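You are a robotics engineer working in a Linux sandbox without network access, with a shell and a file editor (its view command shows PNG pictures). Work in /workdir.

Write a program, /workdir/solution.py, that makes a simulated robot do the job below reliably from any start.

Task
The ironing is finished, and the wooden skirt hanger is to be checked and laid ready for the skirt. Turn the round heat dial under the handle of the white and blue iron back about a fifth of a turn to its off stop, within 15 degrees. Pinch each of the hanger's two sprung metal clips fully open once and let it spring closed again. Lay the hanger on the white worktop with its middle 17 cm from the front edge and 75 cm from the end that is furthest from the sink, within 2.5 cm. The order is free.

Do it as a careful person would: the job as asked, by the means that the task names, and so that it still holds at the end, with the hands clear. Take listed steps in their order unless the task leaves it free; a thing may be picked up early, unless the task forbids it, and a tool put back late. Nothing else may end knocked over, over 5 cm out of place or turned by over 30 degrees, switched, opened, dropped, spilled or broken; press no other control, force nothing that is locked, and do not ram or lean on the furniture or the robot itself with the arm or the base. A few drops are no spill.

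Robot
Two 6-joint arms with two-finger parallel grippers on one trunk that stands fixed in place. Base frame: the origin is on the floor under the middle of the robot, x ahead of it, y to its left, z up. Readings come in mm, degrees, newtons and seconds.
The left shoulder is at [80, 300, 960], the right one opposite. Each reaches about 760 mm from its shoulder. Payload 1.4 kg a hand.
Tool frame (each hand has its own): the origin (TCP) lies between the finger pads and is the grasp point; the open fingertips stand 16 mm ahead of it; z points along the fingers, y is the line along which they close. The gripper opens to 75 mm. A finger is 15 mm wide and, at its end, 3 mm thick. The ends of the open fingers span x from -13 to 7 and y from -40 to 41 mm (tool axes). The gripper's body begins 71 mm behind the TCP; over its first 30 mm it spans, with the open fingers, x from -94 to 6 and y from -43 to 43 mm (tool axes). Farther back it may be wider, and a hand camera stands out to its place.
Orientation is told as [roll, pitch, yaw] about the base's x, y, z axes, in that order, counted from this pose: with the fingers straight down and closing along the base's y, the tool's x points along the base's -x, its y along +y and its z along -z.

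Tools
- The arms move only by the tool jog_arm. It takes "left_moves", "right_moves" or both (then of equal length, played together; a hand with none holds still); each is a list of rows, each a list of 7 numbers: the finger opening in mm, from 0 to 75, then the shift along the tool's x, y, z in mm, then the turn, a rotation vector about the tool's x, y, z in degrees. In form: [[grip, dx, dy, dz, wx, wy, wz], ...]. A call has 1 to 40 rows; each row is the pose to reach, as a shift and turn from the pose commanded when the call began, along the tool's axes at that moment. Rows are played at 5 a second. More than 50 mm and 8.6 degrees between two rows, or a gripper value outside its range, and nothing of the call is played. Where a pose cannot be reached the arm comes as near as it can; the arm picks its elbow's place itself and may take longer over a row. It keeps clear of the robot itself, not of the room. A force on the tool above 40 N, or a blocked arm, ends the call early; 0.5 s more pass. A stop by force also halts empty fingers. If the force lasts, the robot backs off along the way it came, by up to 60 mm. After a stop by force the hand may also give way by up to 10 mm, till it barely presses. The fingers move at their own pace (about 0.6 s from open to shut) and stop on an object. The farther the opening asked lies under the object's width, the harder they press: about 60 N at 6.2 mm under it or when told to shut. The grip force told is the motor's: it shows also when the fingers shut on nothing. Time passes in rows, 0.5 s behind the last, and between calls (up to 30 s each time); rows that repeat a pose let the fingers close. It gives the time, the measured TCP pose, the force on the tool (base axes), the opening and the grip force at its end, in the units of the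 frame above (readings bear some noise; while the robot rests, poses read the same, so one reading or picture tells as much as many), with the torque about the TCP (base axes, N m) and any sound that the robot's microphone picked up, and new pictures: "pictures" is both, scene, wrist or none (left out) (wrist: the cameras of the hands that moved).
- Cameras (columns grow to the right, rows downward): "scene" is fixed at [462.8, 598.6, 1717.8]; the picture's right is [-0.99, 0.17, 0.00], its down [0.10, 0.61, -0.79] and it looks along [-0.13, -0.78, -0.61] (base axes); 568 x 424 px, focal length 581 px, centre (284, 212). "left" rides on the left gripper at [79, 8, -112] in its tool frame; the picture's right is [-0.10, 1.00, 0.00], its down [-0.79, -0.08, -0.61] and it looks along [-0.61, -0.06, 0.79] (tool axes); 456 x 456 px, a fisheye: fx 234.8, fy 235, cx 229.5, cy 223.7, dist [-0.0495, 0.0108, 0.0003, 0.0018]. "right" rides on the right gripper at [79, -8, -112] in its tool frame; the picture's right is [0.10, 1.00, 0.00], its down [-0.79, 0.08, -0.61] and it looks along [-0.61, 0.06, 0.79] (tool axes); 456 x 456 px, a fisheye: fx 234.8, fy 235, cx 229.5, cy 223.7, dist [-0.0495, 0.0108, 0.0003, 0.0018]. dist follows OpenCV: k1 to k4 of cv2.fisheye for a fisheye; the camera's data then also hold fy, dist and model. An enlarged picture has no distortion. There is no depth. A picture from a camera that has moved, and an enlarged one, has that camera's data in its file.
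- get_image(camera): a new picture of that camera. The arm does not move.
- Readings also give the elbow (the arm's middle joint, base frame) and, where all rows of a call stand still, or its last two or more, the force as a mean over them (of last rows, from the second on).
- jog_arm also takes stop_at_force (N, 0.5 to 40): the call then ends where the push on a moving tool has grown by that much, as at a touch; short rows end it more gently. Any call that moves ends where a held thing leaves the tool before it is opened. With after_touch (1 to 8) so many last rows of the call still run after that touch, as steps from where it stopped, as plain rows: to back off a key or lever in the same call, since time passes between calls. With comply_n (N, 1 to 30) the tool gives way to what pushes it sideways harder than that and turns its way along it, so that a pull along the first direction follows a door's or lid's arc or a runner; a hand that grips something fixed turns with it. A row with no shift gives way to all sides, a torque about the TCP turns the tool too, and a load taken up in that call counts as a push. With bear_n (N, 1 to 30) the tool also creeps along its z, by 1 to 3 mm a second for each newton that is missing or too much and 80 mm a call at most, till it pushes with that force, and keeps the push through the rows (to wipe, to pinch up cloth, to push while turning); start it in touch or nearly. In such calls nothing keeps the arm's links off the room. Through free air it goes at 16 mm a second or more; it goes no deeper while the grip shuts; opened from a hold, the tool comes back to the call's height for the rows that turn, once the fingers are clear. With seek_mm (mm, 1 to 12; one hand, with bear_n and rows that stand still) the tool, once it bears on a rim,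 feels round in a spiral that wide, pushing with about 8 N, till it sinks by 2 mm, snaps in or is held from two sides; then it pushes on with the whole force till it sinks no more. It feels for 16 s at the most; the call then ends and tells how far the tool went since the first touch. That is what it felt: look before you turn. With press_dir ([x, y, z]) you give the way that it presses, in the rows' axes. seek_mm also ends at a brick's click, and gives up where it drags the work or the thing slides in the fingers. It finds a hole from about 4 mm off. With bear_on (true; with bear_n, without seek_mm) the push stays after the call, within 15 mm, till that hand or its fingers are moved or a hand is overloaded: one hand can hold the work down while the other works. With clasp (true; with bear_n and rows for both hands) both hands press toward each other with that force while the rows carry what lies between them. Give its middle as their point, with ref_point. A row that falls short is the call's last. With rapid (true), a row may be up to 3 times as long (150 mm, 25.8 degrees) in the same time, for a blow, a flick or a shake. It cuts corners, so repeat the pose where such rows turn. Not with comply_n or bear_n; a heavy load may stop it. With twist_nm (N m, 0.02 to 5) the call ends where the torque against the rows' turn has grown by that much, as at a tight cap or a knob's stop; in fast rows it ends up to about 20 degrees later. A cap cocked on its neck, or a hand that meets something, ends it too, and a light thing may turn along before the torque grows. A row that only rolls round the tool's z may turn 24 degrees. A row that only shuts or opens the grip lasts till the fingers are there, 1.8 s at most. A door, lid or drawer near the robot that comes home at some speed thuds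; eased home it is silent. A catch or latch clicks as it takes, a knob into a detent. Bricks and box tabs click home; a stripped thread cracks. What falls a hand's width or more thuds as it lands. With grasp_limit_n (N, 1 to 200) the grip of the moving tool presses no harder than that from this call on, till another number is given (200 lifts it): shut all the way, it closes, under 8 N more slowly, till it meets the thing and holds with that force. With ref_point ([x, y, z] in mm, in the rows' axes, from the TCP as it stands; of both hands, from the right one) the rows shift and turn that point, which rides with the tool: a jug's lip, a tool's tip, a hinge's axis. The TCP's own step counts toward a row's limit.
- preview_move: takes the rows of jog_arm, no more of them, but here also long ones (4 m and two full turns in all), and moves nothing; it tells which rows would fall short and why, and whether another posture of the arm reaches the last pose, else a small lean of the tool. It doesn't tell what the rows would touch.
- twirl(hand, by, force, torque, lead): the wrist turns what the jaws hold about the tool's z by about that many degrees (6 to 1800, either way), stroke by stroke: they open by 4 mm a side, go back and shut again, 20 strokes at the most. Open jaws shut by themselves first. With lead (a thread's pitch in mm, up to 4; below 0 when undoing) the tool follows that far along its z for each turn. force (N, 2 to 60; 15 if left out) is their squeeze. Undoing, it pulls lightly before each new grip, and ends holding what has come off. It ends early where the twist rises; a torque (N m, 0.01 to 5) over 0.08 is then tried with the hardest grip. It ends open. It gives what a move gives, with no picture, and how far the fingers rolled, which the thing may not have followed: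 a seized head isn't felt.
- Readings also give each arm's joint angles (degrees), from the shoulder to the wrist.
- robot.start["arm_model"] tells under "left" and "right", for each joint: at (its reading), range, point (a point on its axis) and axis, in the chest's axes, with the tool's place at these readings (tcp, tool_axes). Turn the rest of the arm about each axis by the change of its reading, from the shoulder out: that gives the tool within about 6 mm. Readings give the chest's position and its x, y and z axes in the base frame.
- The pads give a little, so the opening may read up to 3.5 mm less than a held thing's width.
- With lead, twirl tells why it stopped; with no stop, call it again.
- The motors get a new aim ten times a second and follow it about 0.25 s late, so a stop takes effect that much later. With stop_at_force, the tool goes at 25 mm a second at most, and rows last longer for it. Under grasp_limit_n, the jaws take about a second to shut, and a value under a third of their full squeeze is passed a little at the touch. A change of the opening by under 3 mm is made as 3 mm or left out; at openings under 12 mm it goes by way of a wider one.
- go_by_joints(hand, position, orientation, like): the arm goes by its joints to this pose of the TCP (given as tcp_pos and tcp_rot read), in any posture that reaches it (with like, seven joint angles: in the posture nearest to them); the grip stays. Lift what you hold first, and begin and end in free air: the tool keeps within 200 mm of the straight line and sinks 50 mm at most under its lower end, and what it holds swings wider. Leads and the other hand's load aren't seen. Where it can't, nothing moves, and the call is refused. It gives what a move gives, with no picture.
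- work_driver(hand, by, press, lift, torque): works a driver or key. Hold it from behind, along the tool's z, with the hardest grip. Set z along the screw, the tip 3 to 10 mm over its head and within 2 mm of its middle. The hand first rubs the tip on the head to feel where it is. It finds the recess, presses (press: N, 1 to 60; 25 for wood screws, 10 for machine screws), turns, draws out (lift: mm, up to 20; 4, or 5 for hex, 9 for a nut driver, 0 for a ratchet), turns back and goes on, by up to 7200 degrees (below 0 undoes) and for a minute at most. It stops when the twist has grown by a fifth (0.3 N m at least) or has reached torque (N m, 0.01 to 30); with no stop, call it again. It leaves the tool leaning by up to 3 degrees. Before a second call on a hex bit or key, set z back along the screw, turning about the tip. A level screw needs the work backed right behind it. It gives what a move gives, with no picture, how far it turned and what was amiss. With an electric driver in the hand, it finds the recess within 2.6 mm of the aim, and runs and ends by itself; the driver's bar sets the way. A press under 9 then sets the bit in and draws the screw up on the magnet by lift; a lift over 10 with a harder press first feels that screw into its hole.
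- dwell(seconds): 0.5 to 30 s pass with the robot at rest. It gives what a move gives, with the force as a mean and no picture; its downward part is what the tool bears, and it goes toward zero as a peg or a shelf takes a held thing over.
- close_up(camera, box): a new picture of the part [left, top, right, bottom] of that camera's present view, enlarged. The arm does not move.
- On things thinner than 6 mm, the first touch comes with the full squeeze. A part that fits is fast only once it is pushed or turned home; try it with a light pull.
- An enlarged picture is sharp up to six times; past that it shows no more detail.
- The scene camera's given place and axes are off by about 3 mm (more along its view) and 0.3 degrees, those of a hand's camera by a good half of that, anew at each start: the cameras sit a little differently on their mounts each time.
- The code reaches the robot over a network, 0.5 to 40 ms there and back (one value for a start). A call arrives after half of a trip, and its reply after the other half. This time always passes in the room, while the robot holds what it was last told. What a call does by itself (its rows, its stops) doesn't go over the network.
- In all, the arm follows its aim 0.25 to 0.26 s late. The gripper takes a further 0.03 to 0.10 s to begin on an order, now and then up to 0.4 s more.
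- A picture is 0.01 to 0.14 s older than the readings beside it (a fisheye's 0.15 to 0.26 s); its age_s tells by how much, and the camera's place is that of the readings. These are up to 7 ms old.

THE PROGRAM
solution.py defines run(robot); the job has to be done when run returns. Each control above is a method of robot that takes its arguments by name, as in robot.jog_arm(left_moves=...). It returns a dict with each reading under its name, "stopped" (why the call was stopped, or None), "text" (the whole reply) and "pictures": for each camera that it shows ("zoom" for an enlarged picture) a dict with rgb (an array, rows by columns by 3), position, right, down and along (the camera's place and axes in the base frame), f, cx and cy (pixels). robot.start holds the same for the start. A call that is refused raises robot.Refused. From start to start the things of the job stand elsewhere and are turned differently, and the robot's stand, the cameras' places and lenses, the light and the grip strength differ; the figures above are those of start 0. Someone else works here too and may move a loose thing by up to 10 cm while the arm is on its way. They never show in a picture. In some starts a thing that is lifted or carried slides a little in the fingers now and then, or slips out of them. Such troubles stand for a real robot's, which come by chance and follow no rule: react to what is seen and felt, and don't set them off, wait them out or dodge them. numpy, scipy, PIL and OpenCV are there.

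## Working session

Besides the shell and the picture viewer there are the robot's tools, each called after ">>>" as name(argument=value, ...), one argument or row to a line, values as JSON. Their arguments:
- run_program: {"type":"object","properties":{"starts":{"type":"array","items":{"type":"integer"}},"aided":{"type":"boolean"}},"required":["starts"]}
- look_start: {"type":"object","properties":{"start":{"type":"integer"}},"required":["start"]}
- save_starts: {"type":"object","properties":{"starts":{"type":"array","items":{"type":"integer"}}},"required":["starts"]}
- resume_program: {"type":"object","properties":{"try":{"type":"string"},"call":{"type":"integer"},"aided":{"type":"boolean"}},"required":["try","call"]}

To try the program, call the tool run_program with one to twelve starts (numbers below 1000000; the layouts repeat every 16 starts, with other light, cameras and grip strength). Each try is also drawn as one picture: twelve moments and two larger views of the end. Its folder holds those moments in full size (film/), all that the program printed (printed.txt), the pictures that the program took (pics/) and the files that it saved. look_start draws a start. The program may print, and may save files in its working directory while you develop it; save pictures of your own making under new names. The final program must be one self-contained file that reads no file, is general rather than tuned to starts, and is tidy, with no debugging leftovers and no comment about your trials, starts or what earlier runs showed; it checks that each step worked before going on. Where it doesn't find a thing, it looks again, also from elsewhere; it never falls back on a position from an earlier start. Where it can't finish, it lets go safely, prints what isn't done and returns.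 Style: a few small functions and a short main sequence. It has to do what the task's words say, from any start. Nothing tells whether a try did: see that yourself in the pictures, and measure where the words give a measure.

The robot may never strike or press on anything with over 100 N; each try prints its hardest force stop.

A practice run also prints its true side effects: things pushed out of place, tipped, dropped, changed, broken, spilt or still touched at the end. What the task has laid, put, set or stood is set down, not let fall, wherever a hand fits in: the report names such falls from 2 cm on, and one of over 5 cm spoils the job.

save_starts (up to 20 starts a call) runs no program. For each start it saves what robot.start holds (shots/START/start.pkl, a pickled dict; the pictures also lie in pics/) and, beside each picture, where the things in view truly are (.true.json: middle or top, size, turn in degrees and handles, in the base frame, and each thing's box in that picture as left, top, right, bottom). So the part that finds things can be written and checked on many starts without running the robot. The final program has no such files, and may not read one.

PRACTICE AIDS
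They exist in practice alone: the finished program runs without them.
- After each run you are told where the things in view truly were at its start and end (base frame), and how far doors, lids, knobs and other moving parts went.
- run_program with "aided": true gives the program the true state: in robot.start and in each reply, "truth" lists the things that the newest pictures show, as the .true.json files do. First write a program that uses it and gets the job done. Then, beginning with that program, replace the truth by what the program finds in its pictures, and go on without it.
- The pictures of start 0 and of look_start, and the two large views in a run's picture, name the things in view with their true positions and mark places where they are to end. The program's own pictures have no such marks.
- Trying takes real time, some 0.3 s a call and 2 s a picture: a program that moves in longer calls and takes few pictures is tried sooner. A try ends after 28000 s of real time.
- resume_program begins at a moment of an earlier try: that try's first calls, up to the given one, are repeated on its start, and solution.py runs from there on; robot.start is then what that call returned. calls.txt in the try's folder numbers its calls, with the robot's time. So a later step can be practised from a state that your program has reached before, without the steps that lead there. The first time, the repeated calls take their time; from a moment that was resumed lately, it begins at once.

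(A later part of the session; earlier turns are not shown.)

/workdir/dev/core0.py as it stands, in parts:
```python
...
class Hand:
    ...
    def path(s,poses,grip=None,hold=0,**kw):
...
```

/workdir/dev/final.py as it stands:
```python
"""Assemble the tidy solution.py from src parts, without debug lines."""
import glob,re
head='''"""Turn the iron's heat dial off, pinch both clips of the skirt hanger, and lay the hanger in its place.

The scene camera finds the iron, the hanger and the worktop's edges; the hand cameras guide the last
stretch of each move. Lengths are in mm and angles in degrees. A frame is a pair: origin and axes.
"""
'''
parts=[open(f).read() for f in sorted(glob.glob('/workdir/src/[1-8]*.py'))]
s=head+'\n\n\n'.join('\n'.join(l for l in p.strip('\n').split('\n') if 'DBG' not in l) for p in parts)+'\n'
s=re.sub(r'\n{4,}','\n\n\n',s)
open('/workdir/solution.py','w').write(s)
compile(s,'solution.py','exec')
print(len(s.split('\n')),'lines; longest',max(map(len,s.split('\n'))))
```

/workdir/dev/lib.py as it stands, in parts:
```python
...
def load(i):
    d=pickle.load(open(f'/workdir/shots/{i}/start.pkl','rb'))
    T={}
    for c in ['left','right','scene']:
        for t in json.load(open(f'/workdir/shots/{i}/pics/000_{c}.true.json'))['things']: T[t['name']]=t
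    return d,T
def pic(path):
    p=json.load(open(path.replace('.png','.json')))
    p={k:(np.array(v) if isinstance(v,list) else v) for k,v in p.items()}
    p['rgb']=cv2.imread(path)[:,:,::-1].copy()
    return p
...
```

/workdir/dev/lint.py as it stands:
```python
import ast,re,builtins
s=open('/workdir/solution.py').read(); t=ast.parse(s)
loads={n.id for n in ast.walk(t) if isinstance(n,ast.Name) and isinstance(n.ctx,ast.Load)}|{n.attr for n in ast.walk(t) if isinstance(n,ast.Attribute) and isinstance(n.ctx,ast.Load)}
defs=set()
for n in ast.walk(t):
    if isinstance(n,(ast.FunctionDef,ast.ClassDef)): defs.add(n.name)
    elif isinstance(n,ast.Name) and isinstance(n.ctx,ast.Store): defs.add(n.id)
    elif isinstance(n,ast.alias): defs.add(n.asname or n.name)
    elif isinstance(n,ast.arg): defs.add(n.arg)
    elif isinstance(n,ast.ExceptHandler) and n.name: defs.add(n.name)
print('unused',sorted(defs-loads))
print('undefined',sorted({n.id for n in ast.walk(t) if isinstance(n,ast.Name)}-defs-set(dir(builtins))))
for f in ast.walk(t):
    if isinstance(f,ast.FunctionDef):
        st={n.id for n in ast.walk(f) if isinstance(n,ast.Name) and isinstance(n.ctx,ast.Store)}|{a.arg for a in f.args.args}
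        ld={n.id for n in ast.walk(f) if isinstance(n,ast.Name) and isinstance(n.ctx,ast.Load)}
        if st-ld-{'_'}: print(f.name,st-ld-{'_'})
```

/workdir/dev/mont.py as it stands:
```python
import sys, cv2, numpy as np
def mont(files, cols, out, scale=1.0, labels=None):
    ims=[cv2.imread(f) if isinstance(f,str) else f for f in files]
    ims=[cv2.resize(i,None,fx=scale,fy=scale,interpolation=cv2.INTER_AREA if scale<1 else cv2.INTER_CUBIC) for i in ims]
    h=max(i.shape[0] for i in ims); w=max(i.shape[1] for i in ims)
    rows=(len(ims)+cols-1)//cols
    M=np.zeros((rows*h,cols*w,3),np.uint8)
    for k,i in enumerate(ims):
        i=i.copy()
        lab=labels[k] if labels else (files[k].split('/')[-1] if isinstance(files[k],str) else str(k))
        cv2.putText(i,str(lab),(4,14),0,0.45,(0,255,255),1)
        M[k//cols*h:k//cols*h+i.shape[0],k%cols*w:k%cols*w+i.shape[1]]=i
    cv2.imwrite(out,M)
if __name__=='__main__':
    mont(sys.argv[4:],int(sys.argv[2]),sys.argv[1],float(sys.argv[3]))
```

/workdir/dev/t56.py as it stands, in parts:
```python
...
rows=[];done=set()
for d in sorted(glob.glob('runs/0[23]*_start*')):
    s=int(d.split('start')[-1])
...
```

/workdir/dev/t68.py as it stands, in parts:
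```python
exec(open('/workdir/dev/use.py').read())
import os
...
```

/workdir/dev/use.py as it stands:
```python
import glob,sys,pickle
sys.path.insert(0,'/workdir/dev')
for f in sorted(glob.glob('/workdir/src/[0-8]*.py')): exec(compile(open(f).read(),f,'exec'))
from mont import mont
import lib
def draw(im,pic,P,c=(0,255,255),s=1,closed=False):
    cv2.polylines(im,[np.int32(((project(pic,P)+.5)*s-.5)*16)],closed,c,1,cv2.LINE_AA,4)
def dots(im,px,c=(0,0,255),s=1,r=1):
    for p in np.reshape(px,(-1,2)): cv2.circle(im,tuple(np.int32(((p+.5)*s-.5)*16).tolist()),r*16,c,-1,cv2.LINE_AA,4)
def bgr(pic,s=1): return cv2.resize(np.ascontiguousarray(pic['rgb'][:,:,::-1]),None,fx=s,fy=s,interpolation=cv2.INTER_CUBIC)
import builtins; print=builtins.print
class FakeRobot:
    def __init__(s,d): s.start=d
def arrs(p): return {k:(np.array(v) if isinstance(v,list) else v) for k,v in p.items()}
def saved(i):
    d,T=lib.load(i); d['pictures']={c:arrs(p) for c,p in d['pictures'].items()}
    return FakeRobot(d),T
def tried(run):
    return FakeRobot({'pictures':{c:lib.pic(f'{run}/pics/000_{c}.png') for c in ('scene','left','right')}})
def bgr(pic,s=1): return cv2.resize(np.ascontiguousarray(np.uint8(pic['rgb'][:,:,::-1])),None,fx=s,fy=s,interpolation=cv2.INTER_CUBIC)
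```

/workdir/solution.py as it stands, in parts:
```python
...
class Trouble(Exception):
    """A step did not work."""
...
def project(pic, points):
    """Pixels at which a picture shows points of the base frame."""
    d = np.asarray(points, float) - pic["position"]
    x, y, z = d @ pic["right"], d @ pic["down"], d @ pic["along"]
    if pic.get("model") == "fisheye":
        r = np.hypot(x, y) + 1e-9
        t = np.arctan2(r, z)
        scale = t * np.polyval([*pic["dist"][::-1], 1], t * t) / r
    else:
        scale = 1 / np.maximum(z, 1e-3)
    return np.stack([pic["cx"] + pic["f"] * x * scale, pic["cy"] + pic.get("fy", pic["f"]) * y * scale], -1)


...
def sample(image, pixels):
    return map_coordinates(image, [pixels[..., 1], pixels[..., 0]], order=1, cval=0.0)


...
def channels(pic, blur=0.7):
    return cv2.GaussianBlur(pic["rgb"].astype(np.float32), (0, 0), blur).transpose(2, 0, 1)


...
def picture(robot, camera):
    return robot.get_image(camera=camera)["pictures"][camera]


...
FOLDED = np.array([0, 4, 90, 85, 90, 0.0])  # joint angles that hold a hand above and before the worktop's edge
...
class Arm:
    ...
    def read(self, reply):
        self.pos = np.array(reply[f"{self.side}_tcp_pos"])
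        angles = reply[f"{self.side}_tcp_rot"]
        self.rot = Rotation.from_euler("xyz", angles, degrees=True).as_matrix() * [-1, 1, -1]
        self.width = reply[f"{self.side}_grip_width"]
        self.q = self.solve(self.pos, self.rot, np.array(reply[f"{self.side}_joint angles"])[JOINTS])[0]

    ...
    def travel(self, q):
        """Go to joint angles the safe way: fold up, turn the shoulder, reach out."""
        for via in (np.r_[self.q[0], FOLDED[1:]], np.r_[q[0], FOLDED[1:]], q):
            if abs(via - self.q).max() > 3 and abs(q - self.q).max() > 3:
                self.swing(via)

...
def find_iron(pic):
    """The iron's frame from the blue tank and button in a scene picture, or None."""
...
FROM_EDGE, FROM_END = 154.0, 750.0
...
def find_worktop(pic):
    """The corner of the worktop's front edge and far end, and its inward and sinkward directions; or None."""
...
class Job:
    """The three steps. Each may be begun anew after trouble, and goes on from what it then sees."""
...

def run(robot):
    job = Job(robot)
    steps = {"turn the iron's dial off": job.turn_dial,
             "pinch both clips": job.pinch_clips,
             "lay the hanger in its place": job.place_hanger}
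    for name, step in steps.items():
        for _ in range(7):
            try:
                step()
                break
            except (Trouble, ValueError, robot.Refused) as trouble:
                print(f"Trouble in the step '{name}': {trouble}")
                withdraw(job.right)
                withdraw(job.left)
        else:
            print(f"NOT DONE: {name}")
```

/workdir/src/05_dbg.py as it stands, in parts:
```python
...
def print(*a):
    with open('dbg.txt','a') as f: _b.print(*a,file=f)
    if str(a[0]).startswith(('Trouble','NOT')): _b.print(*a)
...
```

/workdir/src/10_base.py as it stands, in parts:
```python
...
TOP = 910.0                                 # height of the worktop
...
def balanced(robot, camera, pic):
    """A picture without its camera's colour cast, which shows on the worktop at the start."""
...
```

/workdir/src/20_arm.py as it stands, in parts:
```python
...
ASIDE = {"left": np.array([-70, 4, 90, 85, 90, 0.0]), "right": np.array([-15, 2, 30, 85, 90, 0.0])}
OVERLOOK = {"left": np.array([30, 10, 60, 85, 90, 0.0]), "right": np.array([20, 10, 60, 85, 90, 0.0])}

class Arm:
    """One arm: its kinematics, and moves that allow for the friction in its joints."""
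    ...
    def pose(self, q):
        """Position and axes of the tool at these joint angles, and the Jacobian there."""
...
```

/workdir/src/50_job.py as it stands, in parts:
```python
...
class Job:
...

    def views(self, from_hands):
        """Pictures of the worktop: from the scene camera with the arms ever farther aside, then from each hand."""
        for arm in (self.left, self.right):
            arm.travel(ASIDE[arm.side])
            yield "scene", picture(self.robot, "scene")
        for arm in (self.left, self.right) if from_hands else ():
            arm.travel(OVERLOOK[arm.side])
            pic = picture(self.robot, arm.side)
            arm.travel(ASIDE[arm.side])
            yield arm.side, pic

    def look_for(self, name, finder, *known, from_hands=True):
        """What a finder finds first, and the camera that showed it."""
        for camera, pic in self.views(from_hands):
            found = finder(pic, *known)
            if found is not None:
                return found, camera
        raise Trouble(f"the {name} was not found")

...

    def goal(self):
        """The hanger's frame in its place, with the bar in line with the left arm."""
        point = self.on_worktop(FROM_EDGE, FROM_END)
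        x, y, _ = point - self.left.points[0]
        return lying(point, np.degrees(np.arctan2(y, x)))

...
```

```bash
cd /workdir && python3 dev/final.py && python3 - <<'E'
s=open('solution.py').read()
s=s[:s.index('def run(robot):')]+'''def run(robot):
    job = Job(robot)
    T = {t["name"]: t for t in robot.start["truth"]}
    for q in ([-15, 10, 45, 85, 90, 0], [-15, 4, 58, 85, 90, 0], [-25, 4, 58, 85, 90, 0], [-10, 15, 55, 85, 90, 0], [-20, 0, 70, 85, 90, 0], [5, 10, 35, 82, 135, 90]):
        job.right.travel(np.array(q, float))
        p = picture(robot, "right")
        w, f = find_worktop(p), find_iron(p)
        print(q, job.right.pos.round(), None if w is None else (w[0] + FROM_EDGE * w[1] + FROM_END * w[2] - T["white worktop"]["top"] - np.array([-10, 200, 0])).round(), None if f is None else (f[0] - T["steam iron heat dial"]["centre"]).round())
    job.right.travel(FOLDED)
    raise SystemExit("look only")
'''
open('solution.py','w').write(s)
E
```

```text
840 lines; longest 118
```

>>> run_program(
  starts=[322,222,324,348],
  aided=true,
)

```text
start 322: the program crashed; ended at 50 s after 24 calls; force stops 0; side effects: none; picture: runs/040_start322/film.png
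truly, at the start (base frame, mm): steam iron heat dial middle [575.0, -421.0, 1018.0], turned to 70.0 degrees (shut 0.0, open 270.0); skirt hanger left clip middle [576.0, -85.0, 923.0], turned to -0.0 degrees (shut 0.0, open 22.0); skirt hanger right clip middle [356.0, -85.0, 923.0], turned to -0.0 degrees (shut 0.0, open 22.0); skirt hanger middle [466.0, -106.0, 916.0], turned -180.0 degrees; white worktop top [480.0, 0.0, 910.0], turned -180.0 degrees; washer programme dial middle [299.0, 320.0, 754.0], turned to 0.0 degrees (shut 0.0, open 300.0); washer start button middle [305.0, 523.0, 730.0], slid to -0.0 (shut 0.0, open 3.0); washer extra rinse button middle [305.0, 567.0, 730.0], slid to -0.0 (shut 0.0, open 3.0); steam iron middle [569.0, -419.0, 1035.0], turned 160.0 degrees; washer spin speed button middle [305.0, 611.0, 730.0], slid to -0.0 (shut 0.0, open 3.0); steam iron cord middle [621.0, -488.0, 918.0]; detergent drawer middle [367.0, 760.0, 736.0], slid to 0.0 (shut 0.0, open 150.0)
truly, at the end (base frame, mm): steam iron heat dial middle [575.0, -421.0, 1018.0], turned to 70.0 degrees (shut 0.0, open 270.0); skirt hanger left clip middle [576.0, -85.0, 923.0], turned to -0.0 degrees (shut 0.0, open 22.0); skirt hanger right clip middle [356.0, -85.0, 923.0], turned to -0.0 degrees (shut 0.0, open 22.0); skirt hanger middle [466.0, -106.0, 916.0], turned -180.0 degrees; white worktop top [480.0, 0.0, 910.0], turned -180.0 degrees; boiler mains switch middle [211.0, -537.0, 1101.0], turned to 10.0 degrees (shut -10.0, open 10.0); steam iron middle [569.0, -419.0, 1035.0], turned 160.0 degrees; washer programme dial middle [299.0, 320.0, 754.0], turned to 0.0 degrees (shut 0.0, open 300.0); washer start button middle [305.0, 523.0, 730.0],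 slid to -0.0 (shut 0.0, open 3.0); washer extra rinse button middle [305.0, 567.0, 730.0], slid to -0.0 (shut 0.0, open 3.0); washer spin speed button middle [305.0, 611.0, 730.0], slid to -0.0 (shut 0.0, open 3.0); steam iron cord middle [621.0, -488.0, 918.0]; detergent drawer middle [367.0, 760.0, 736.0], slid to 0.0 (shut 0.0, open 150.0)
truly, parts that move: steam iron heat dial turns from 0 (shut) to 270 (open) degrees: 70 at the start, 70 to 70 on the way, 70 at the end; skirt hanger left clip turns from 0 (shut) to 22 (open) degrees: -0 at the start, -0 to -0 on the way, -0 at the end; skirt hanger right clip turns from 0 (shut) to 22 (open) degrees: -0 at the start, -0 to -0 on the way, -0 at the end; washer programme dial turns from 0 (shut) to 300 (open) degrees: 0 at the start, 0 to 0 on the way, 0 at the end; washer start button slides from 0 (shut) to 3 (open) mm: -0 at the start, -0 to -0 on the way, -0 at the end; washer extra rinse button slides from 0 (shut) to 3 (open) mm: -0 at the start, -0 to -0 on the way, -0 at the end; washer spin speed button slides from 0 (shut) to 3 (open) mm: -0 at the start, -0 to -0 on the way, -0 at the end; detergent drawer slides from 0 (shut) to 150 (open) mm: 0 at the start, 0 to 0 on the way, 0 at the end
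[-15, 10, 45, 85, 90, 0] [ 401. -390. 1195.] None [-26. -22.   0.]
[-15, 4, 58, 85, 90, 0] [ 368. -383. 1170.] None [-29. -22.   0.]
[-25, 4, 58, 85, 90, 0] [ 351. -435. 1164.] None [-38. -20.   0.]
[-10, 15, 55, 85, 90, 0] [ 414. -361. 1117.] None None
[-20, 0, 70, 85, 90, 0] [ 332. -398. 1127.] None [-39. -19.   0.]
[5, 10, 35, 82, 135, 90] [ 443. -353. 1301.] None [-4. -6.  0.]
look only

start 222: the program crashed; ended at 53 s after 25 calls; force stops 0; side effects: none; picture: runs/040_start222/film.png
truly, at the start (base frame, mm): steam iron heat dial middle [575.0, -621.0, 1018.0], turned to 70.0 degrees (shut 0.0, open 270.0); skirt hanger left clip middle [551.0, -194.0, 923.0], turned to -0.0 degrees (shut 0.0, open 22.0); skirt hanger right clip middle [331.0, -194.0, 923.0], turned to -0.0 degrees (shut 0.0, open 22.0); skirt hanger middle [441.0, -215.0, 916.0], turned -180.0 degrees; white worktop top [480.0, -200.0, 910.0], turned -180.0 degrees; washer start button middle [305.0, 323.0, 730.0], slid to -0.0 (shut 0.0, open 3.0); washer extra rinse button middle [305.0, 367.0, 730.0], slid to -0.0 (shut 0.0, open 3.0); washer spin speed button middle [305.0, 411.0, 730.0], slid to -0.0 (shut 0.0, open 3.0); washer programme dial middle [299.0, 120.0, 754.0], turned to 0.0 degrees (shut 0.0, open 300.0); steam iron middle [569.0, -619.0, 1035.0], turned 160.0 degrees; detergent drawer middle [367.0, 560.0, 736.0], slid to 0.0 (shut 0.0, open 150.0); handkerchief middle [718.0, 372.0, 918.0], its own corners [[817.0, 483.0, 919.0], [610.0, 468.0, 918.0], [619.0, 261.0, 918.0], [826.0, 274.0, 918.0]], 100% lying open
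truly, at the end (base frame, mm): steam iron heat dial middle [575.0, -621.0, 1018.0], turned to 70.0 degrees (shut 0.0, open 270.0); skirt hanger left clip middle [551.0, -194.0, 923.0], turned to -0.0 degrees (shut 0.0, open 22.0); skirt hanger right clip middle [331.0, -194.0, 923.0], turned to -0.0 degrees (shut 0.0, open 22.0); skirt hanger middle [441.0, -215.0, 916.0], turned -180.0 degrees; white worktop top [480.0, -200.0, 910.0], turned -180.0 degrees; washer start button middle [305.0, 323.0, 730.0], slid to -0.0 (shut 0.0, open 3.0); washer extra rinse button middle [305.0, 367.0, 730.0], slid to -0.0 (shut 0.0, open 3.0); washer spin speed button middle [305.0, 411.0, 730.0], slid to -0.0 (shut 0.0, open 3.0); washer programme dial middle [299.0, 120.0, 754.0], turned to 0.0 degrees (shut 0.0, open 300.0); detergent drawer middle [367.0, 560.0, 736.0], slid to 0.0 (shut 0.0, open 150.0); bucket handle middle [349.0, -69.0, 666.0], turned to -0.0 degrees (shut 0.0, open 200.0); handkerchief middle [718.0, 372.0, 918.0], its own corners [[817.0, 483.0, 919.0], [610.0, 468.0, 918.0], [619.0, 261.0, 918.0], [826.0, 274.0, 918.0]], 100% lying open; steam iron middle [569.0, -619.0, 1035.0], turned 160.0 degrees
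truly, parts that move: steam iron heat dial turns from 0 (shut) to 270 (open) degrees: 70 at the start, 70 to 70 on the way, 70 at the end; skirt hanger left clip turns from 0 (shut) to 22 (open) degrees: -0 at the start, -0 to -0 on the way, -0 at the end; skirt hanger right clip turns from 0 (shut) to 22 (open) degrees: -0 at the start, -0 to -0 on the way, -0 at the end; washer start button slides from 0 (shut) to 3 (open) mm: -0 at the start, -0 to -0 on the way, -0 at the end; washer extra rinse button slides from 0 (shut) to 3 (open) mm: -0 at the start, -0 to -0 on the way, -0 at the end; washer spin speed button slides from 0 (shut) to 3 (open) mm: -0 at the start, -0 to -0 on the way, -0 at the end; washer programme dial turns from 0 (shut) to 300 (open) degrees: 0 at the start, 0 to 0 on the way, 0 at the end; detergent drawer slides from 0 (shut) to 150 (open) mm: 0 at the start, 0 to 0 on the way, 0 at the end
[-15, 10, 45, 85, 90, 0] [ 401. -392. 1194.] None [13.  0.  0.]
[-15, 4, 58, 85, 90, 0] [ 369. -384. 1168.] None None
[-25, 4, 58, 85, 90, 0] [ 350. -437. 1162.] None [9. 6. 0.]
[-10, 15, 55, 85, 90, 0] [ 418. -364. 1119.] None None
[-20, 0, 70, 85, 90, 0] [ 331. -397. 1127.] None None
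[5, 10, 35, 82, 135, 90] [ 444. -354. 1302.] None [ 2. -4.  0.]
look only

start 324: the program crashed; ended at 53 s after 25 calls; force stops 0; side effects: none; picture: runs/040_start324/film.png
truly, at the start (base frame, mm): steam iron heat dial middle [625.0, -471.0, 1018.0], turned to 70.0 degrees (shut 0.0, open 270.0); skirt hanger left clip middle [606.0, -162.0, 923.0], turned to -0.0 degrees (shut 0.0, open 22.0); skirt hanger right clip middle [386.0, -162.0, 923.0], turned to -0.0 degrees (shut 0.0, open 22.0); skirt hanger middle [496.0, -183.0, 916.0], turned -180.0 degrees; white worktop top [530.0, -50.0, 910.0], turned -180.0 degrees; washer programme dial middle [349.0, 270.0, 754.0], turned to 0.0 degrees (shut 0.0, open 300.0); washer start button middle [355.0, 473.0, 730.0], slid to -0.0 (shut 0.0, open 3.0); washer extra rinse button middle [355.0, 517.0, 730.0], slid to -0.0 (shut 0.0, open 3.0); washer spin speed button middle [355.0, 561.0, 730.0], slid to -0.0 (shut 0.0, open 3.0); bucket handle middle [399.0, 81.0, 666.0], turned to -0.0 degrees (shut 0.0, open 200.0); steam iron middle [619.0, -469.0, 1035.0], turned 160.0 degrees; steam iron cord middle [671.0, -538.0, 918.0]; bucket middle [452.0, 5.0, 601.0], turned -180.0 degrees
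truly, at the end (base frame, mm): steam iron heat dial middle [625.0, -471.0, 1018.0], turned to 70.0 degrees (shut 0.0, open 270.0); skirt hanger left clip middle [606.0, -162.0, 923.0], turned to -0.0 degrees (shut 0.0, open 22.0); skirt hanger right clip middle [386.0, -162.0, 923.0], turned to -0.0 degrees (shut 0.0, open 22.0); skirt hanger middle [496.0, -183.0, 916.0], turned -180.0 degrees; white worktop top [530.0, -50.0, 910.0], turned -180.0 degrees; washer programme dial middle [349.0, 270.0, 754.0], turned to 0.0 degrees (shut 0.0, open 300.0); washer start button middle [355.0, 473.0, 730.0], slid to -0.0 (shut 0.0, open 3.0); washer extra rinse button middle [355.0, 517.0, 730.0], slid to -0.0 (shut 0.0, open 3.0); boiler mains switch middle [261.0, -587.0, 1101.0], turned to 10.0 degrees (shut -10.0, open 10.0); washer spin speed button middle [355.0, 561.0, 730.0], slid to -0.0 (shut 0.0, open 3.0); bucket handle middle [399.0, 81.0, 666.0], turned to -0.0 degrees (shut 0.0, open 200.0); steam iron middle [619.0, -469.0, 1035.0], turned 160.0 degrees; bucket middle [452.0, 5.0, 601.0], turned -180.0 degrees; steam iron cord middle [671.0, -538.0, 918.0]
truly, parts that move: steam iron heat dial turns from 0 (shut) to 270 (open) degrees: 70 at the start, 70 to 70 on the way, 70 at the end; skirt hanger left clip turns from 0 (shut) to 22 (open) degrees: -0 at the start, -0 to -0 on the way, -0 at the end; skirt hanger right clip turns from 0 (shut) to 22 (open) degrees: -0 at the start, -0 to -0 on the way, -0 at the end; washer programme dial turns from 0 (shut) to 300 (open) degrees: 0 at the start, 0 to 0 on the way, 0 at the end; washer start button slides from 0 (shut) to 3 (open) mm: -0 at the start, -0 to -0 on the way, -0 at the end; washer extra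 rinse button slides from 0 (shut) to 3 (open) mm: -0 at the start, -0 to -0 on the way, -0 at the end; washer spin speed button slides from 0 (shut) to 3 (open) mm: -0 at the start, -0 to -0 on the way, -0 at the end; bucket handle turns from 0 (shut) to 200 (open) degrees: -0 at the start, -0 to -0 on the way, -0 at the end
[-15, 10, 45, 85, 90, 0] [ 403. -392. 1193.] None None
[-15, 4, 58, 85, 90, 0] [ 372. -382. 1163.] None None
[-25, 4, 58, 85, 90, 0] [ 350. -436. 1166.] None None
[-10, 15, 55, 85, 90, 0] [ 414. -362. 1118.] [-1. -3.  0.] None
[-20, 0, 70, 85, 90, 0] [ 332. -398. 1128.] [  5. -10.   0.] [ 58. -10.   0.]
[5, 10, 35, 82, 135, 90] [ 443. -352. 1301.] None [13. -6.  0.]
look only

start 348: the program crashed; ended at 50 s after 24 calls; force stops 0; side effects: none; picture: runs/040_start348/film.png
truly, at the start (base frame, mm): steam iron heat dial middle [575.0, -521.0, 1018.0], turned to 70.0 degrees (shut 0.0, open 270.0); skirt hanger left clip middle [587.0, -230.0, 923.0], turned to -0.0 degrees (shut 0.0, open 22.0); skirt hanger right clip middle [367.0, -230.0, 923.0], turned to -0.0 degrees (shut 0.0, open 22.0); skirt hanger middle [477.0, -251.0, 916.0], turned -180.0 degrees; white worktop top [480.0, -100.0, 910.0], turned -180.0 degrees; washer extra rinse button middle [305.0, 467.0, 730.0], slid to -0.0 (shut 0.0, open 3.0); washer spin speed button middle [305.0, 511.0, 730.0], slid to -0.0 (shut 0.0, open 3.0); washer start button middle [305.0, 423.0, 730.0], slid to -0.0 (shut 0.0, open 3.0); steam iron middle [569.0, -519.0, 1035.0], turned 160.0 degrees; detergent drawer middle [367.0, 660.0, 736.0], slid to 0.0 (shut 0.0, open 150.0); washer programme dial middle [299.0, 220.0, 754.0], turned to 0.0 degrees (shut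 0.0, open 300.0); steam iron cord middle [621.0, -588.0, 918.0]
truly, at the end (base frame, mm): steam iron heat dial middle [575.0, -521.0, 1018.0], turned to 70.0 degrees (shut 0.0, open 270.0); skirt hanger left clip middle [587.0, -230.0, 923.0], turned to -0.0 degrees (shut 0.0, open 22.0); skirt hanger right clip middle [367.0, -230.0, 923.0], turned to -0.0 degrees (shut 0.0, open 22.0); skirt hanger middle [477.0, -251.0, 916.0], turned -180.0 degrees; white worktop top [480.0, -100.0, 910.0], turned -180.0 degrees; washer extra rinse button middle [305.0, 467.0, 730.0], slid to -0.0 (shut 0.0, open 3.0); washer spin speed button middle [305.0, 511.0, 730.0], slid to -0.0 (shut 0.0, open 3.0); washer start button middle [305.0, 423.0, 730.0], slid to -0.0 (shut 0.0, open 3.0); boiler mains switch middle [211.0, -637.0, 1101.0], turned to 10.0 degrees (shut -10.0, open 10.0); steam iron middle [569.0, -519.0, 1035.0], turned 160.0 degrees; detergent drawer middle [367.0, 660.0, 736.0], slid to 0.0 (shut 0.0, open 150.0); washer programme dial middle [299.0, 220.0, 754.0], turned to 0.0 degrees (shut 0.0, open 300.0); steam iron cord middle [621.0, -588.0, 918.0]
truly, parts that move: steam iron heat dial turns from 0 (shut) to 270 (open) degrees: 70 at the start, 70 to 70 on the way, 70 at the end; skirt hanger left clip turns from 0 (shut) to 22 (open) degrees: -0 at the start, -0 to -0 on the way, -0 at the end; skirt hanger right clip turns from 0 (shut) to 22 (open) degrees: -0 at the start, -0 to -0 on the way, -0 at the end; washer extra rinse button slides from 0 (shut) to 3 (open) mm: -0 at the start, -0 to -0 on the way, -0 at the end; washer spin speed button slides from 0 (shut) to 3 (open) mm: -0 at the start, -0 to -0 on the way, -0 at the end;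 washer start button slides from 0 (shut) to 3 (open) mm: -0 at the start, -0 to -0 on the way, -0 at the end; detergent drawer slides from 0 (shut) to 150 (open) mm: 0 at the start, 0 to 0 on the way, 0 at the end; washer programme dial turns from 0 (shut) to 300 (open) degrees: 0 at the start, 0 to 0 on the way, 0 at the end
[-15, 10, 45, 85, 90, 0] [ 402. -391. 1194.] None [25.  9.  0.]
[-15, 4, 58, 85, 90, 0] [ 370. -384. 1163.] None [-12.  10.   0.]
[-25, 4, 58, 85, 90, 0] [ 350. -434. 1169.] None [32.  4.  0.]
[-10, 15, 55, 85, 90, 0] [ 414. -363. 1117.] None [-71.  17.   0.]
[-20, 0, 70, 85, 90, 0] [ 332. -401. 1131.] [29. 14.  0.] [16.  3.  0.]
[5, 10, 35, 82, 135, 90] [ 445. -352. 1300.] None [8. 7. 0.]
look only
```

```bash
cd /workdir && cp keep/final034.py solution.py && cat > dev/t69.py <<'E'
exec(open('/workdir/dev/use.py').read())
import os,json
tops={}
for i in range(16): tops[i]=np.array(lib.load(i)[1]['white worktop']['top'])
W=[]
for run in sorted(glob.glob('runs/0[23]*_start*')):
    i=int(run.split('start')[1])
    if not os.path.exists(f'{run}/pics/000_scene.png'): continue
    rb=tried(run); seen=set()
    for c,cam in (('left',[251,198,1192]),('right',[268,-233,1193])):
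        for f in sorted(glob.glob(f'{run}/pics/*_{c}.json')):
            if np.linalg.norm(np.array(json.load(open(f))['position'])-cam)<25 and c not in seen:
                seen.add(c); w=find_worktop(balanced(rb,c,lib.pic(f.replace('.json','.png'))))
                print(run,c,None if w is None else (w[0]+FROM_EDGE*w[1]+FROM_END*w[2]-tops[i%16]-np.array([-10,200,0])).round())
    fs=sorted(glob.glob(f'{run}/pics/*_scene.png'))
    if len(fs)>2:
        p=balanced(rb,'scene',lib.pic(fs[-1])); w=find_worktop(p)
        W.append([i,*DBG.top,*((w[0]+FROM_EDGE*w[1]+FROM_END*w[2]-tops[i%16]-np.array([-10,200,0]))[:2] if w is not None else [999,999])])
W=np.array(W); np.set_printoptions(precision=1,suppress=True,linewidth=150)
print(len(W)); print(np.percentile(W[:,1:],[0,5,50,95,100],axis=0)); print(W[np.argsort(W[:,3]/W[:,4])[:8]])
E
python3 dev/t69.py
```

```text
runs/026_start209 left [5. 2. 0.]
runs/026_start210 left None
runs/026_start222 left None
runs/026_start226 left None
runs/026_start239 left [16. 77.  0.]
runs/027_start206 left [  9. -40.   0.]
runs/027_start206 right None
runs/027_start213 left [19. 14.  0.]
runs/027_start213 right None
runs/027_start225 left [0. 6. 0.]
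runs/027_start225 right None
runs/027_start44 left [ -4. 220.   0.]
runs/027_start44 right None
runs/028_start1007 left [15. 79.  0.]
runs/030_start1012 left [  4. -30.   0.]
runs/030_start1019 left None
runs/030_start1020 left [-12. 223.   0.]
runs/033_start1019 left [  16. -122.    0.]
runs/034_start1032 left None
runs/034_start1032 right [ 31. 206.   0.]
67
[[  10.2    0.5    1.3    0.4    1.5 -196.4]
 [  12.7    0.9    1.5    0.5    4.4 -124.8]
 [  17.1    2.4    3.4    1.6   11.6    1.6]
 [  21.8   12.8    5.     3.2  999.   999. ]
 [  24.9   14.    10.7    4.7  999.   999. ]]
[[1030.    16.8    2.3    4.3    4.2    4.6  -95.8]
 [1031.    19.7    4.7    3.2    3.1    9.4 -165.8]
 [1033.    19.7    3.1    4.5    4.3   11.1   40.6]
 [1024.    17.4    1.3    5.1    4.7    4.9  111.2]
 [1034.    15.7    4.     1.4    1.3  999.   999. ]
 [1002.    17.7    1.9    3.2    2.9    6.8 -111.6]
 [  35.    20.9    4.3    1.5    1.3  999.   999. ]
 [1035.    17.4    2.4    2.4    2.1   10.5   -8.7]]
```

```bash
cd /workdir && cat > dev/t70.py <<'E'
exec(open('/workdir/dev/use.py').read())
ims=[]
for i in (322,222,324,348):
    rb,T=saved(i); f=sorted(glob.glob(f'runs/040_start{i}/pics/*_right.png'))[-2]
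    p=balanced(rb,'right',lib.pic(f)); DBG.top=None; w=find_worktop(p); print(i,w is None,DBG.top)
    im=bgr(p); t=np.array(T['white worktop']['top'])
    draw(im,p,[[t[0]-151,y,TOP] for y in range(-400,150,20)])
    ims.append(im)
cv2.imwrite('/tmp/a.png',cv2.resize(np.hstack(ims),None,fx=.8,fy=.8))
E
python3 dev/t70.py
```

```text
322 True None
222 True None
324 False (np.float32(16.829376), np.float32(3.1093938), np.float32(5.8017497), np.float32(0.426737))
348 False (np.float32(11.081623), np.float32(3.3197923), np.float32(6.4255986), np.float32(0.42748404))
```

View /tmp/a.png

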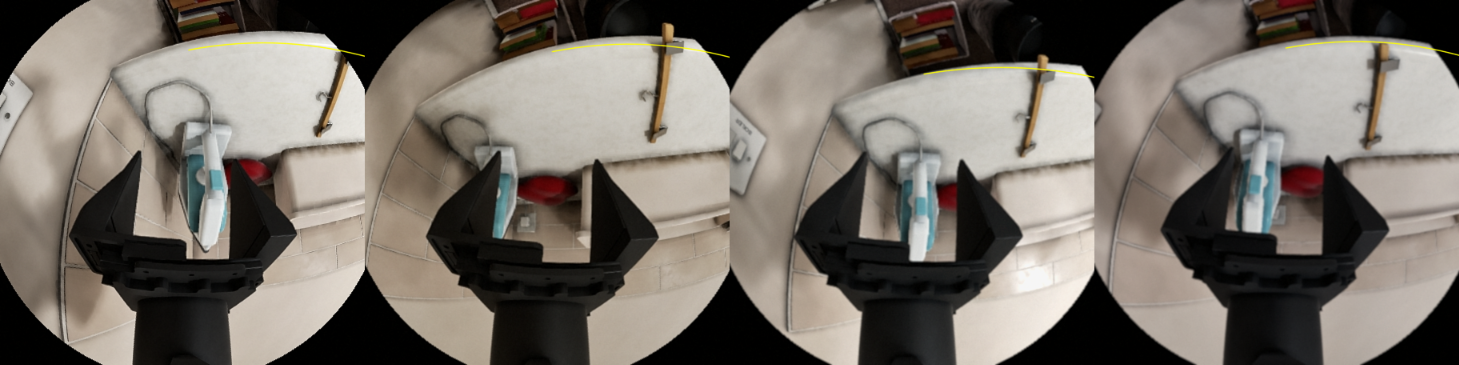

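```bash
cd /workdir && python3 - <<'E'
s=open('src/20_arm.py').read()
old=s[s.index('OVERLOOK = '):].split('\n')[0]
s=s.replace(old,'''# Joint angles from which a hand's camera shows a thing, should the scene camera not.
HAND_VIEWS = {"iron": [("right", [5, 10, 35, 82, 135, 90]), ("right", [20, 10, 40, 85, 145, 90])],
              "worktop": [("right", [-20, 0, 70, 85, 90, 0]), ("right", [-8, 0, 75, 85, 90, 0])],
              "hanger": [("left", [30, 10, 60, 85, 90, 0]), ("right", [20, 10, 60, 85, 90, 0])]}''')
open('src/20_arm.py','w').write(s)
s=open('src/50_job.py').read()
a=s.index('    def views('); b=s.index('    def goal(self)')
s=s[:a]+'''    def views(self, name):
        """Pictures to seek a thing in: from the scene camera with the arms ever farther aside, then from a hand."""
        for arm in (self.left, self.right):
            arm.travel(ASIDE[arm.side])
            yield "scene", picture(self.robot, "scene")
        for side, posture in HAND_VIEWS[name]:
            arm = self.left if side == "left" else self.right
            arm.travel(np.array(posture, float))
            pic = picture(self.robot, side)
            arm.travel(ASIDE[side])
            yield side, pic

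    def look_for(self, name, finder, *known):
        """What a finder finds first, and the camera that showed it."""
        for camera, pic in self.views(name):
            found = finder(pic, *known)
            if found is not None:
                return found, camera
        raise Trouble(f"the {name} was not found")

    def on_worktop(self, from_edge, from_end):
        """The point of the worktop at these distances from its front edge and its far end."""
        if self.worktop is None:
            self.right.travel(ASIDE["right"])
            self.worktop, camera = self.look_for("worktop", find_worktop)
            if camera != "scene":
                self.far_error = 0.0
            DBG.worktop(self.worktop)
        corner, inward, sinkward = self.worktop
        return corner + from_edge * inward + (from_end - self.far_error) * sinkward

'''+s[b:]
open('src/50_job.py','w').write(s)
E
cat > dev/t71.py <<'E'
exec(open('/workdir/dev/use.py').read())
rb,T=saved(0); np.set_printoptions(precision=0,suppress=True)
a=Arm(rb,'right'); p0=rb.start['pictures']['right']; rel=lambda v: a.rot.T@np.array(v)
for _,q in HAND_VIEWS['iron']:
    pos,rot,_=a.pose(np.array(q,float)); p=dict(p0); p['position']=pos+rot@rel(p0['position']-a.pos)
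    for k in ('right','down','along'): p[k]=rot@rel(p0[k])
    print(q,pos,p['position'],project(p,[[575,-421,1018],[575,-621,1018],[625,-471,1018],[500,-350,1018]]).ravel())
E
python3 dev/t71.py; python3 dev/final.py && python3 dev/lint.py; cp solution.py keep/final041.py
python3 - <<'E'
s=open('/workdir/solution.py').read()
s=s.replace('''            found = finder(pic, *known)
''','''            found = None if camera == "scene" and name != "hanger" else finder(pic, *known)
            print(name, camera, found is not None)
''')
open('/workdir/solution.py','w').write(s)
E
```

```text
[5, 10, 35, 82, 135, 90] [ 440. -354. 1302.] [ 404. -221. 1309.] [140.  38. 155. 111. 167.  47.  85.  26.]
[20, 10, 40, 85, 145, 90] [ 436. -281. 1278.] [ 383. -154. 1272.] [159.  61. 153. 124. 179.  71. 118.  45.]
846 lines; longest 118
unused ['_', '__init__', 'run']
undefined []
```

>>> run_program(
  starts=[322,222],
  aided=true,
)

```text
start 322: the program ran to its end; ended at 306 s after 155 calls; force stops 0; side effects: none; picture: runs/041_start322/film.png
truly, at the start (base frame, mm): steam iron heat dial middle [575.0, -421.0, 1018.0], turned to 70.0 degrees (shut 0.0, open 270.0); skirt hanger left clip middle [576.0, -85.0, 923.0], turned to -0.0 degrees (shut 0.0, open 22.0); skirt hanger right clip middle [356.0, -85.0, 923.0], turned to -0.0 degrees (shut 0.0, open 22.0); skirt hanger middle [466.0, -106.0, 916.0], turned -180.0 degrees; white worktop top [480.0, 0.0, 910.0], turned -180.0 degrees; washer programme dial middle [299.0, 320.0, 754.0], turned to 0.0 degrees (shut 0.0, open 300.0); washer start button middle [305.0, 523.0, 730.0], slid to -0.0 (shut 0.0, open 3.0); washer extra rinse button middle [305.0, 567.0, 730.0], slid to -0.0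 (shut 0.0, open 3.0); steam iron middle [569.0, -419.0, 1035.0], turned 160.0 degrees; washer spin speed button middle [305.0, 611.0, 730.0], slid to -0.0 (shut 0.0, open 3.0); steam iron cord middle [621.0, -488.0, 918.0]; detergent drawer middle [367.0, 760.0, 736.0], slid to 0.0 (shut 0.0, open 150.0)
truly, at the end (base frame, mm): steam iron heat dial middle [576.0, -421.0, 1018.0], turned to 0.0 degrees (shut 0.0, open 270.0); skirt hanger left clip middle [568.0, 204.0, 923.0], turned to -0.0 degrees (shut 0.0, open 22.0); skirt hanger right clip middle [353.0, 253.0, 923.0], turned to -0.0 degrees (shut 0.0, open 22.0); skirt hanger middle [456.0, 208.0, 916.0], turned 167.0 degrees; white worktop top [480.0, 0.0, 910.0], turned -180.0 degrees; boiler mains switch middle [211.0, -537.0, 1101.0], turned to 10.0 degrees (shut -10.0, open 10.0); steam iron middle [570.0, -418.0, 1035.0], turned 160.0 degrees; washer start button middle [305.0, 523.0, 730.0], slid to -0.0 (shut 0.0, open 3.0); washer extra rinse button middle [305.0, 567.0, 730.0], slid to -0.0 (shut 0.0, open 3.0); washer programme dial middle [299.0, 320.0, 754.0], turned to 0.0 degrees (shut 0.0, open 300.0); steam iron cord middle [622.0, -487.0, 918.0]
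truly, parts that move: steam iron heat dial turns from 0 (shut) to 270 (open) degrees: 70 at the start, -0 to 70 on the way, 0 at the end; skirt hanger left clip turns from 0 (shut) to 22 (open) degrees: -0 at the start, -0 to 22 on the way, -0 at the end; skirt hanger right clip turns from 0 (shut) to 22 (open) degrees: -0 at the start, -0 to 22 on the way, -0 at the end; washer programme dial turns from 0 (shut) to 300 (open) degrees: 0 at the start, 0 to 0 on the way, 0 at the end; washer start button slides from 0 (shut) to 3 (open) mm: -0 at the start, -0 to -0 on the way, -0 at the end; washer extra rinse button slides from 0 (shut) to 3 (open) mm: -0 at the start, -0 to -0 on the way, -0 at the end; washer spin speed button slides from 0 (shut) to 3 (open) mm: -0 at the start, -0 to -0 on the way, -0 at the end; detergent drawer slides from 0 (shut) to 150 (open) mm: 0 at the start, 0 to 0 on the way, 0 at the end
iron scene False
iron scene False
iron right True
worktop scene False
worktop scene False
worktop right False
worktop right True
hanger scene True
hanger scene True
hanger scene True
hanger scene True

start 222: the program ran to its end; ended at 268 s after 135 calls; force stops 0; side effects: none; picture: runs/041_start222/film.png
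truly, at the start (base frame, mm): steam iron heat dial middle [575.0, -621.0, 1018.0], turned to 70.0 degrees (shut 0.0, open 270.0); skirt hanger left clip middle [551.0, -194.0, 923.0], turned to -0.0 degrees (shut 0.0, open 22.0); skirt hanger right clip middle [331.0, -194.0, 923.0], turned to -0.0 degrees (shut 0.0, open 22.0); skirt hanger middle [441.0, -215.0, 916.0], turned -180.0 degrees; white worktop top [480.0, -200.0, 910.0], turned -180.0 degrees; washer start button middle [305.0, 323.0, 730.0], slid to -0.0 (shut 0.0, open 3.0); washer extra rinse button middle [305.0, 367.0, 730.0], slid to -0.0 (shut 0.0, open 3.0); washer spin speed button middle [305.0, 411.0, 730.0], slid to -0.0 (shut 0.0, open 3.0); washer programme dial middle [299.0, 120.0, 754.0], turned to 0.0 degrees (shut 0.0, open 300.0); steam iron middle [569.0, -619.0, 1035.0], turned 160.0 degrees; detergent drawer middle [367.0, 560.0, 736.0], slid to 0.0 (shut 0.0, open 150.0); handkerchief middle [718.0, 372.0, 918.0], its own corners [[817.0, 483.0, 919.0], [610.0, 468.0, 918.0], [619.0, 261.0, 918.0], [826.0, 274.0, 918.0]], 100% lying open
truly, at the end (base frame, mm): steam iron heat dial middle [575.0, -621.0, 1018.0], turned to 0.0 degrees (shut 0.0, open 270.0); skirt hanger left clip middle [574.0, -59.0, 923.0], turned to -0.0 degrees (shut 0.0, open 22.0); skirt hanger right clip middle [395.0, 69.0, 923.0], turned to -0.0 degrees (shut 0.0, open 22.0); skirt hanger middle [472.0, -12.0, 916.0], turned 144.0 degrees; white worktop top [480.0, -200.0, 910.0], turned -180.0 degrees; washer spin speed button middle [305.0, 411.0, 730.0], slid to -0.0 (shut 0.0, open 3.0); detergent drawer middle [367.0, 560.0, 736.0], slid to 0.0 (shut 0.0, open 150.0); washer extra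 rinse button middle [305.0, 367.0, 730.0], slid to -0.0 (shut 0.0, open 3.0); washer start button middle [305.0, 323.0, 730.0], slid to -0.0 (shut 0.0, open 3.0); bucket handle middle [349.0, -69.0, 666.0], turned to -0.0 degrees (shut 0.0, open 200.0); steam iron middle [569.0, -619.0, 1035.0], turned 160.0 degrees
truly, parts that move: steam iron heat dial turns from 0 (shut) to 270 (open) degrees: 70 at the start, -0 to 70 on the way, 0 at the end; skirt hanger left clip turns from 0 (shut) to 22 (open) degrees: -0 at the start, -0 to 22 on the way, -0 at the end; skirt hanger right clip turns from 0 (shut) to 22 (open) degrees: -0 at the start, -0 to 22 on the way, -0 at the end; washer start button slides from 0 (shut) to 3 (open) mm: -0 at the start, -0 to -0 on the way, -0 at the end; washer extra rinse button slides from 0 (shut) to 3 (open) mm: -0 at the start, -0 to -0 on the way, -0 at the end; washer spin speed button slides from 0 (shut) to 3 (open) mm: -0 at the start, -0 to -0 on the way, -0 at the end; washer programme dial turns from 0 (shut) to 300 (open) degrees: 0 at the start, 0 to 0 on the way, 0 at the end; detergent drawer slides from 0 (shut) to 150 (open) mm: 0 at the start, 0 to 0 on the way, 0 at the end
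iron scene False
iron scene False
iron right True
worktop scene False
worktop scene False
worktop right False
worktop right True
hanger scene True
hanger scene True
hanger scene True
```

```bash
cd /workdir && sed -i 's/"worktop": \[("right", \[-20, 0, 70, 85, 90, 0\]), ("right", \[-8, 0, 75, 85, 90, 0\])\]/"worktop": [("right", [-8, 0, 75, 85, 90, 0]), ("right", [-20, 0, 70, 85, 90, 0])]/' src/20_arm.py && python3 dev/final.py && python3 dev/lint.py && cp solution.py keep/final042.py && rm -rf keep/src042 && cp -r src keep/src042 && cat > dev/t72.py <<'E'
exec(open('/workdir/dev/use.py').read())
import os
S={c:[] for c in ('scene','left','right')}
for i in sorted(map(int,os.listdir('shots'))):
    rb,T=saved(i)
    for c in S:
        first=rb.start['pictures'][c]
        patch=project(first,[[x,y,TOP] for x in range(390,520,10) for y in range(-400,200,10)])
        g=sample(channels(first)[1],patch)
        S[c].append([i,(g>0.7*g.max()).mean(),np.percentile(g,90)/g.max()])
for c,v in S.items():
    v=np.array(v); print(c,v[np.argsort(v[:,1])[:3]].round(2).tolist())
E
python3 dev/t72.py
```

```text
846 lines; longest 118
unused ['_', '__init__', 'run']
undefined []
scene [[324.0, 0.68, 0.94], [318.0, 0.7, 0.97], [216.0, 0.71, 0.96]]
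left [[371.0, 0.45, 0.98], [227.0, 0.45, 0.98], [307.0, 0.46, 0.95]]
right [[339.0, 0.37, 0.95], [307.0, 0.37, 0.89], [227.0, 0.37, 0.94]]
```

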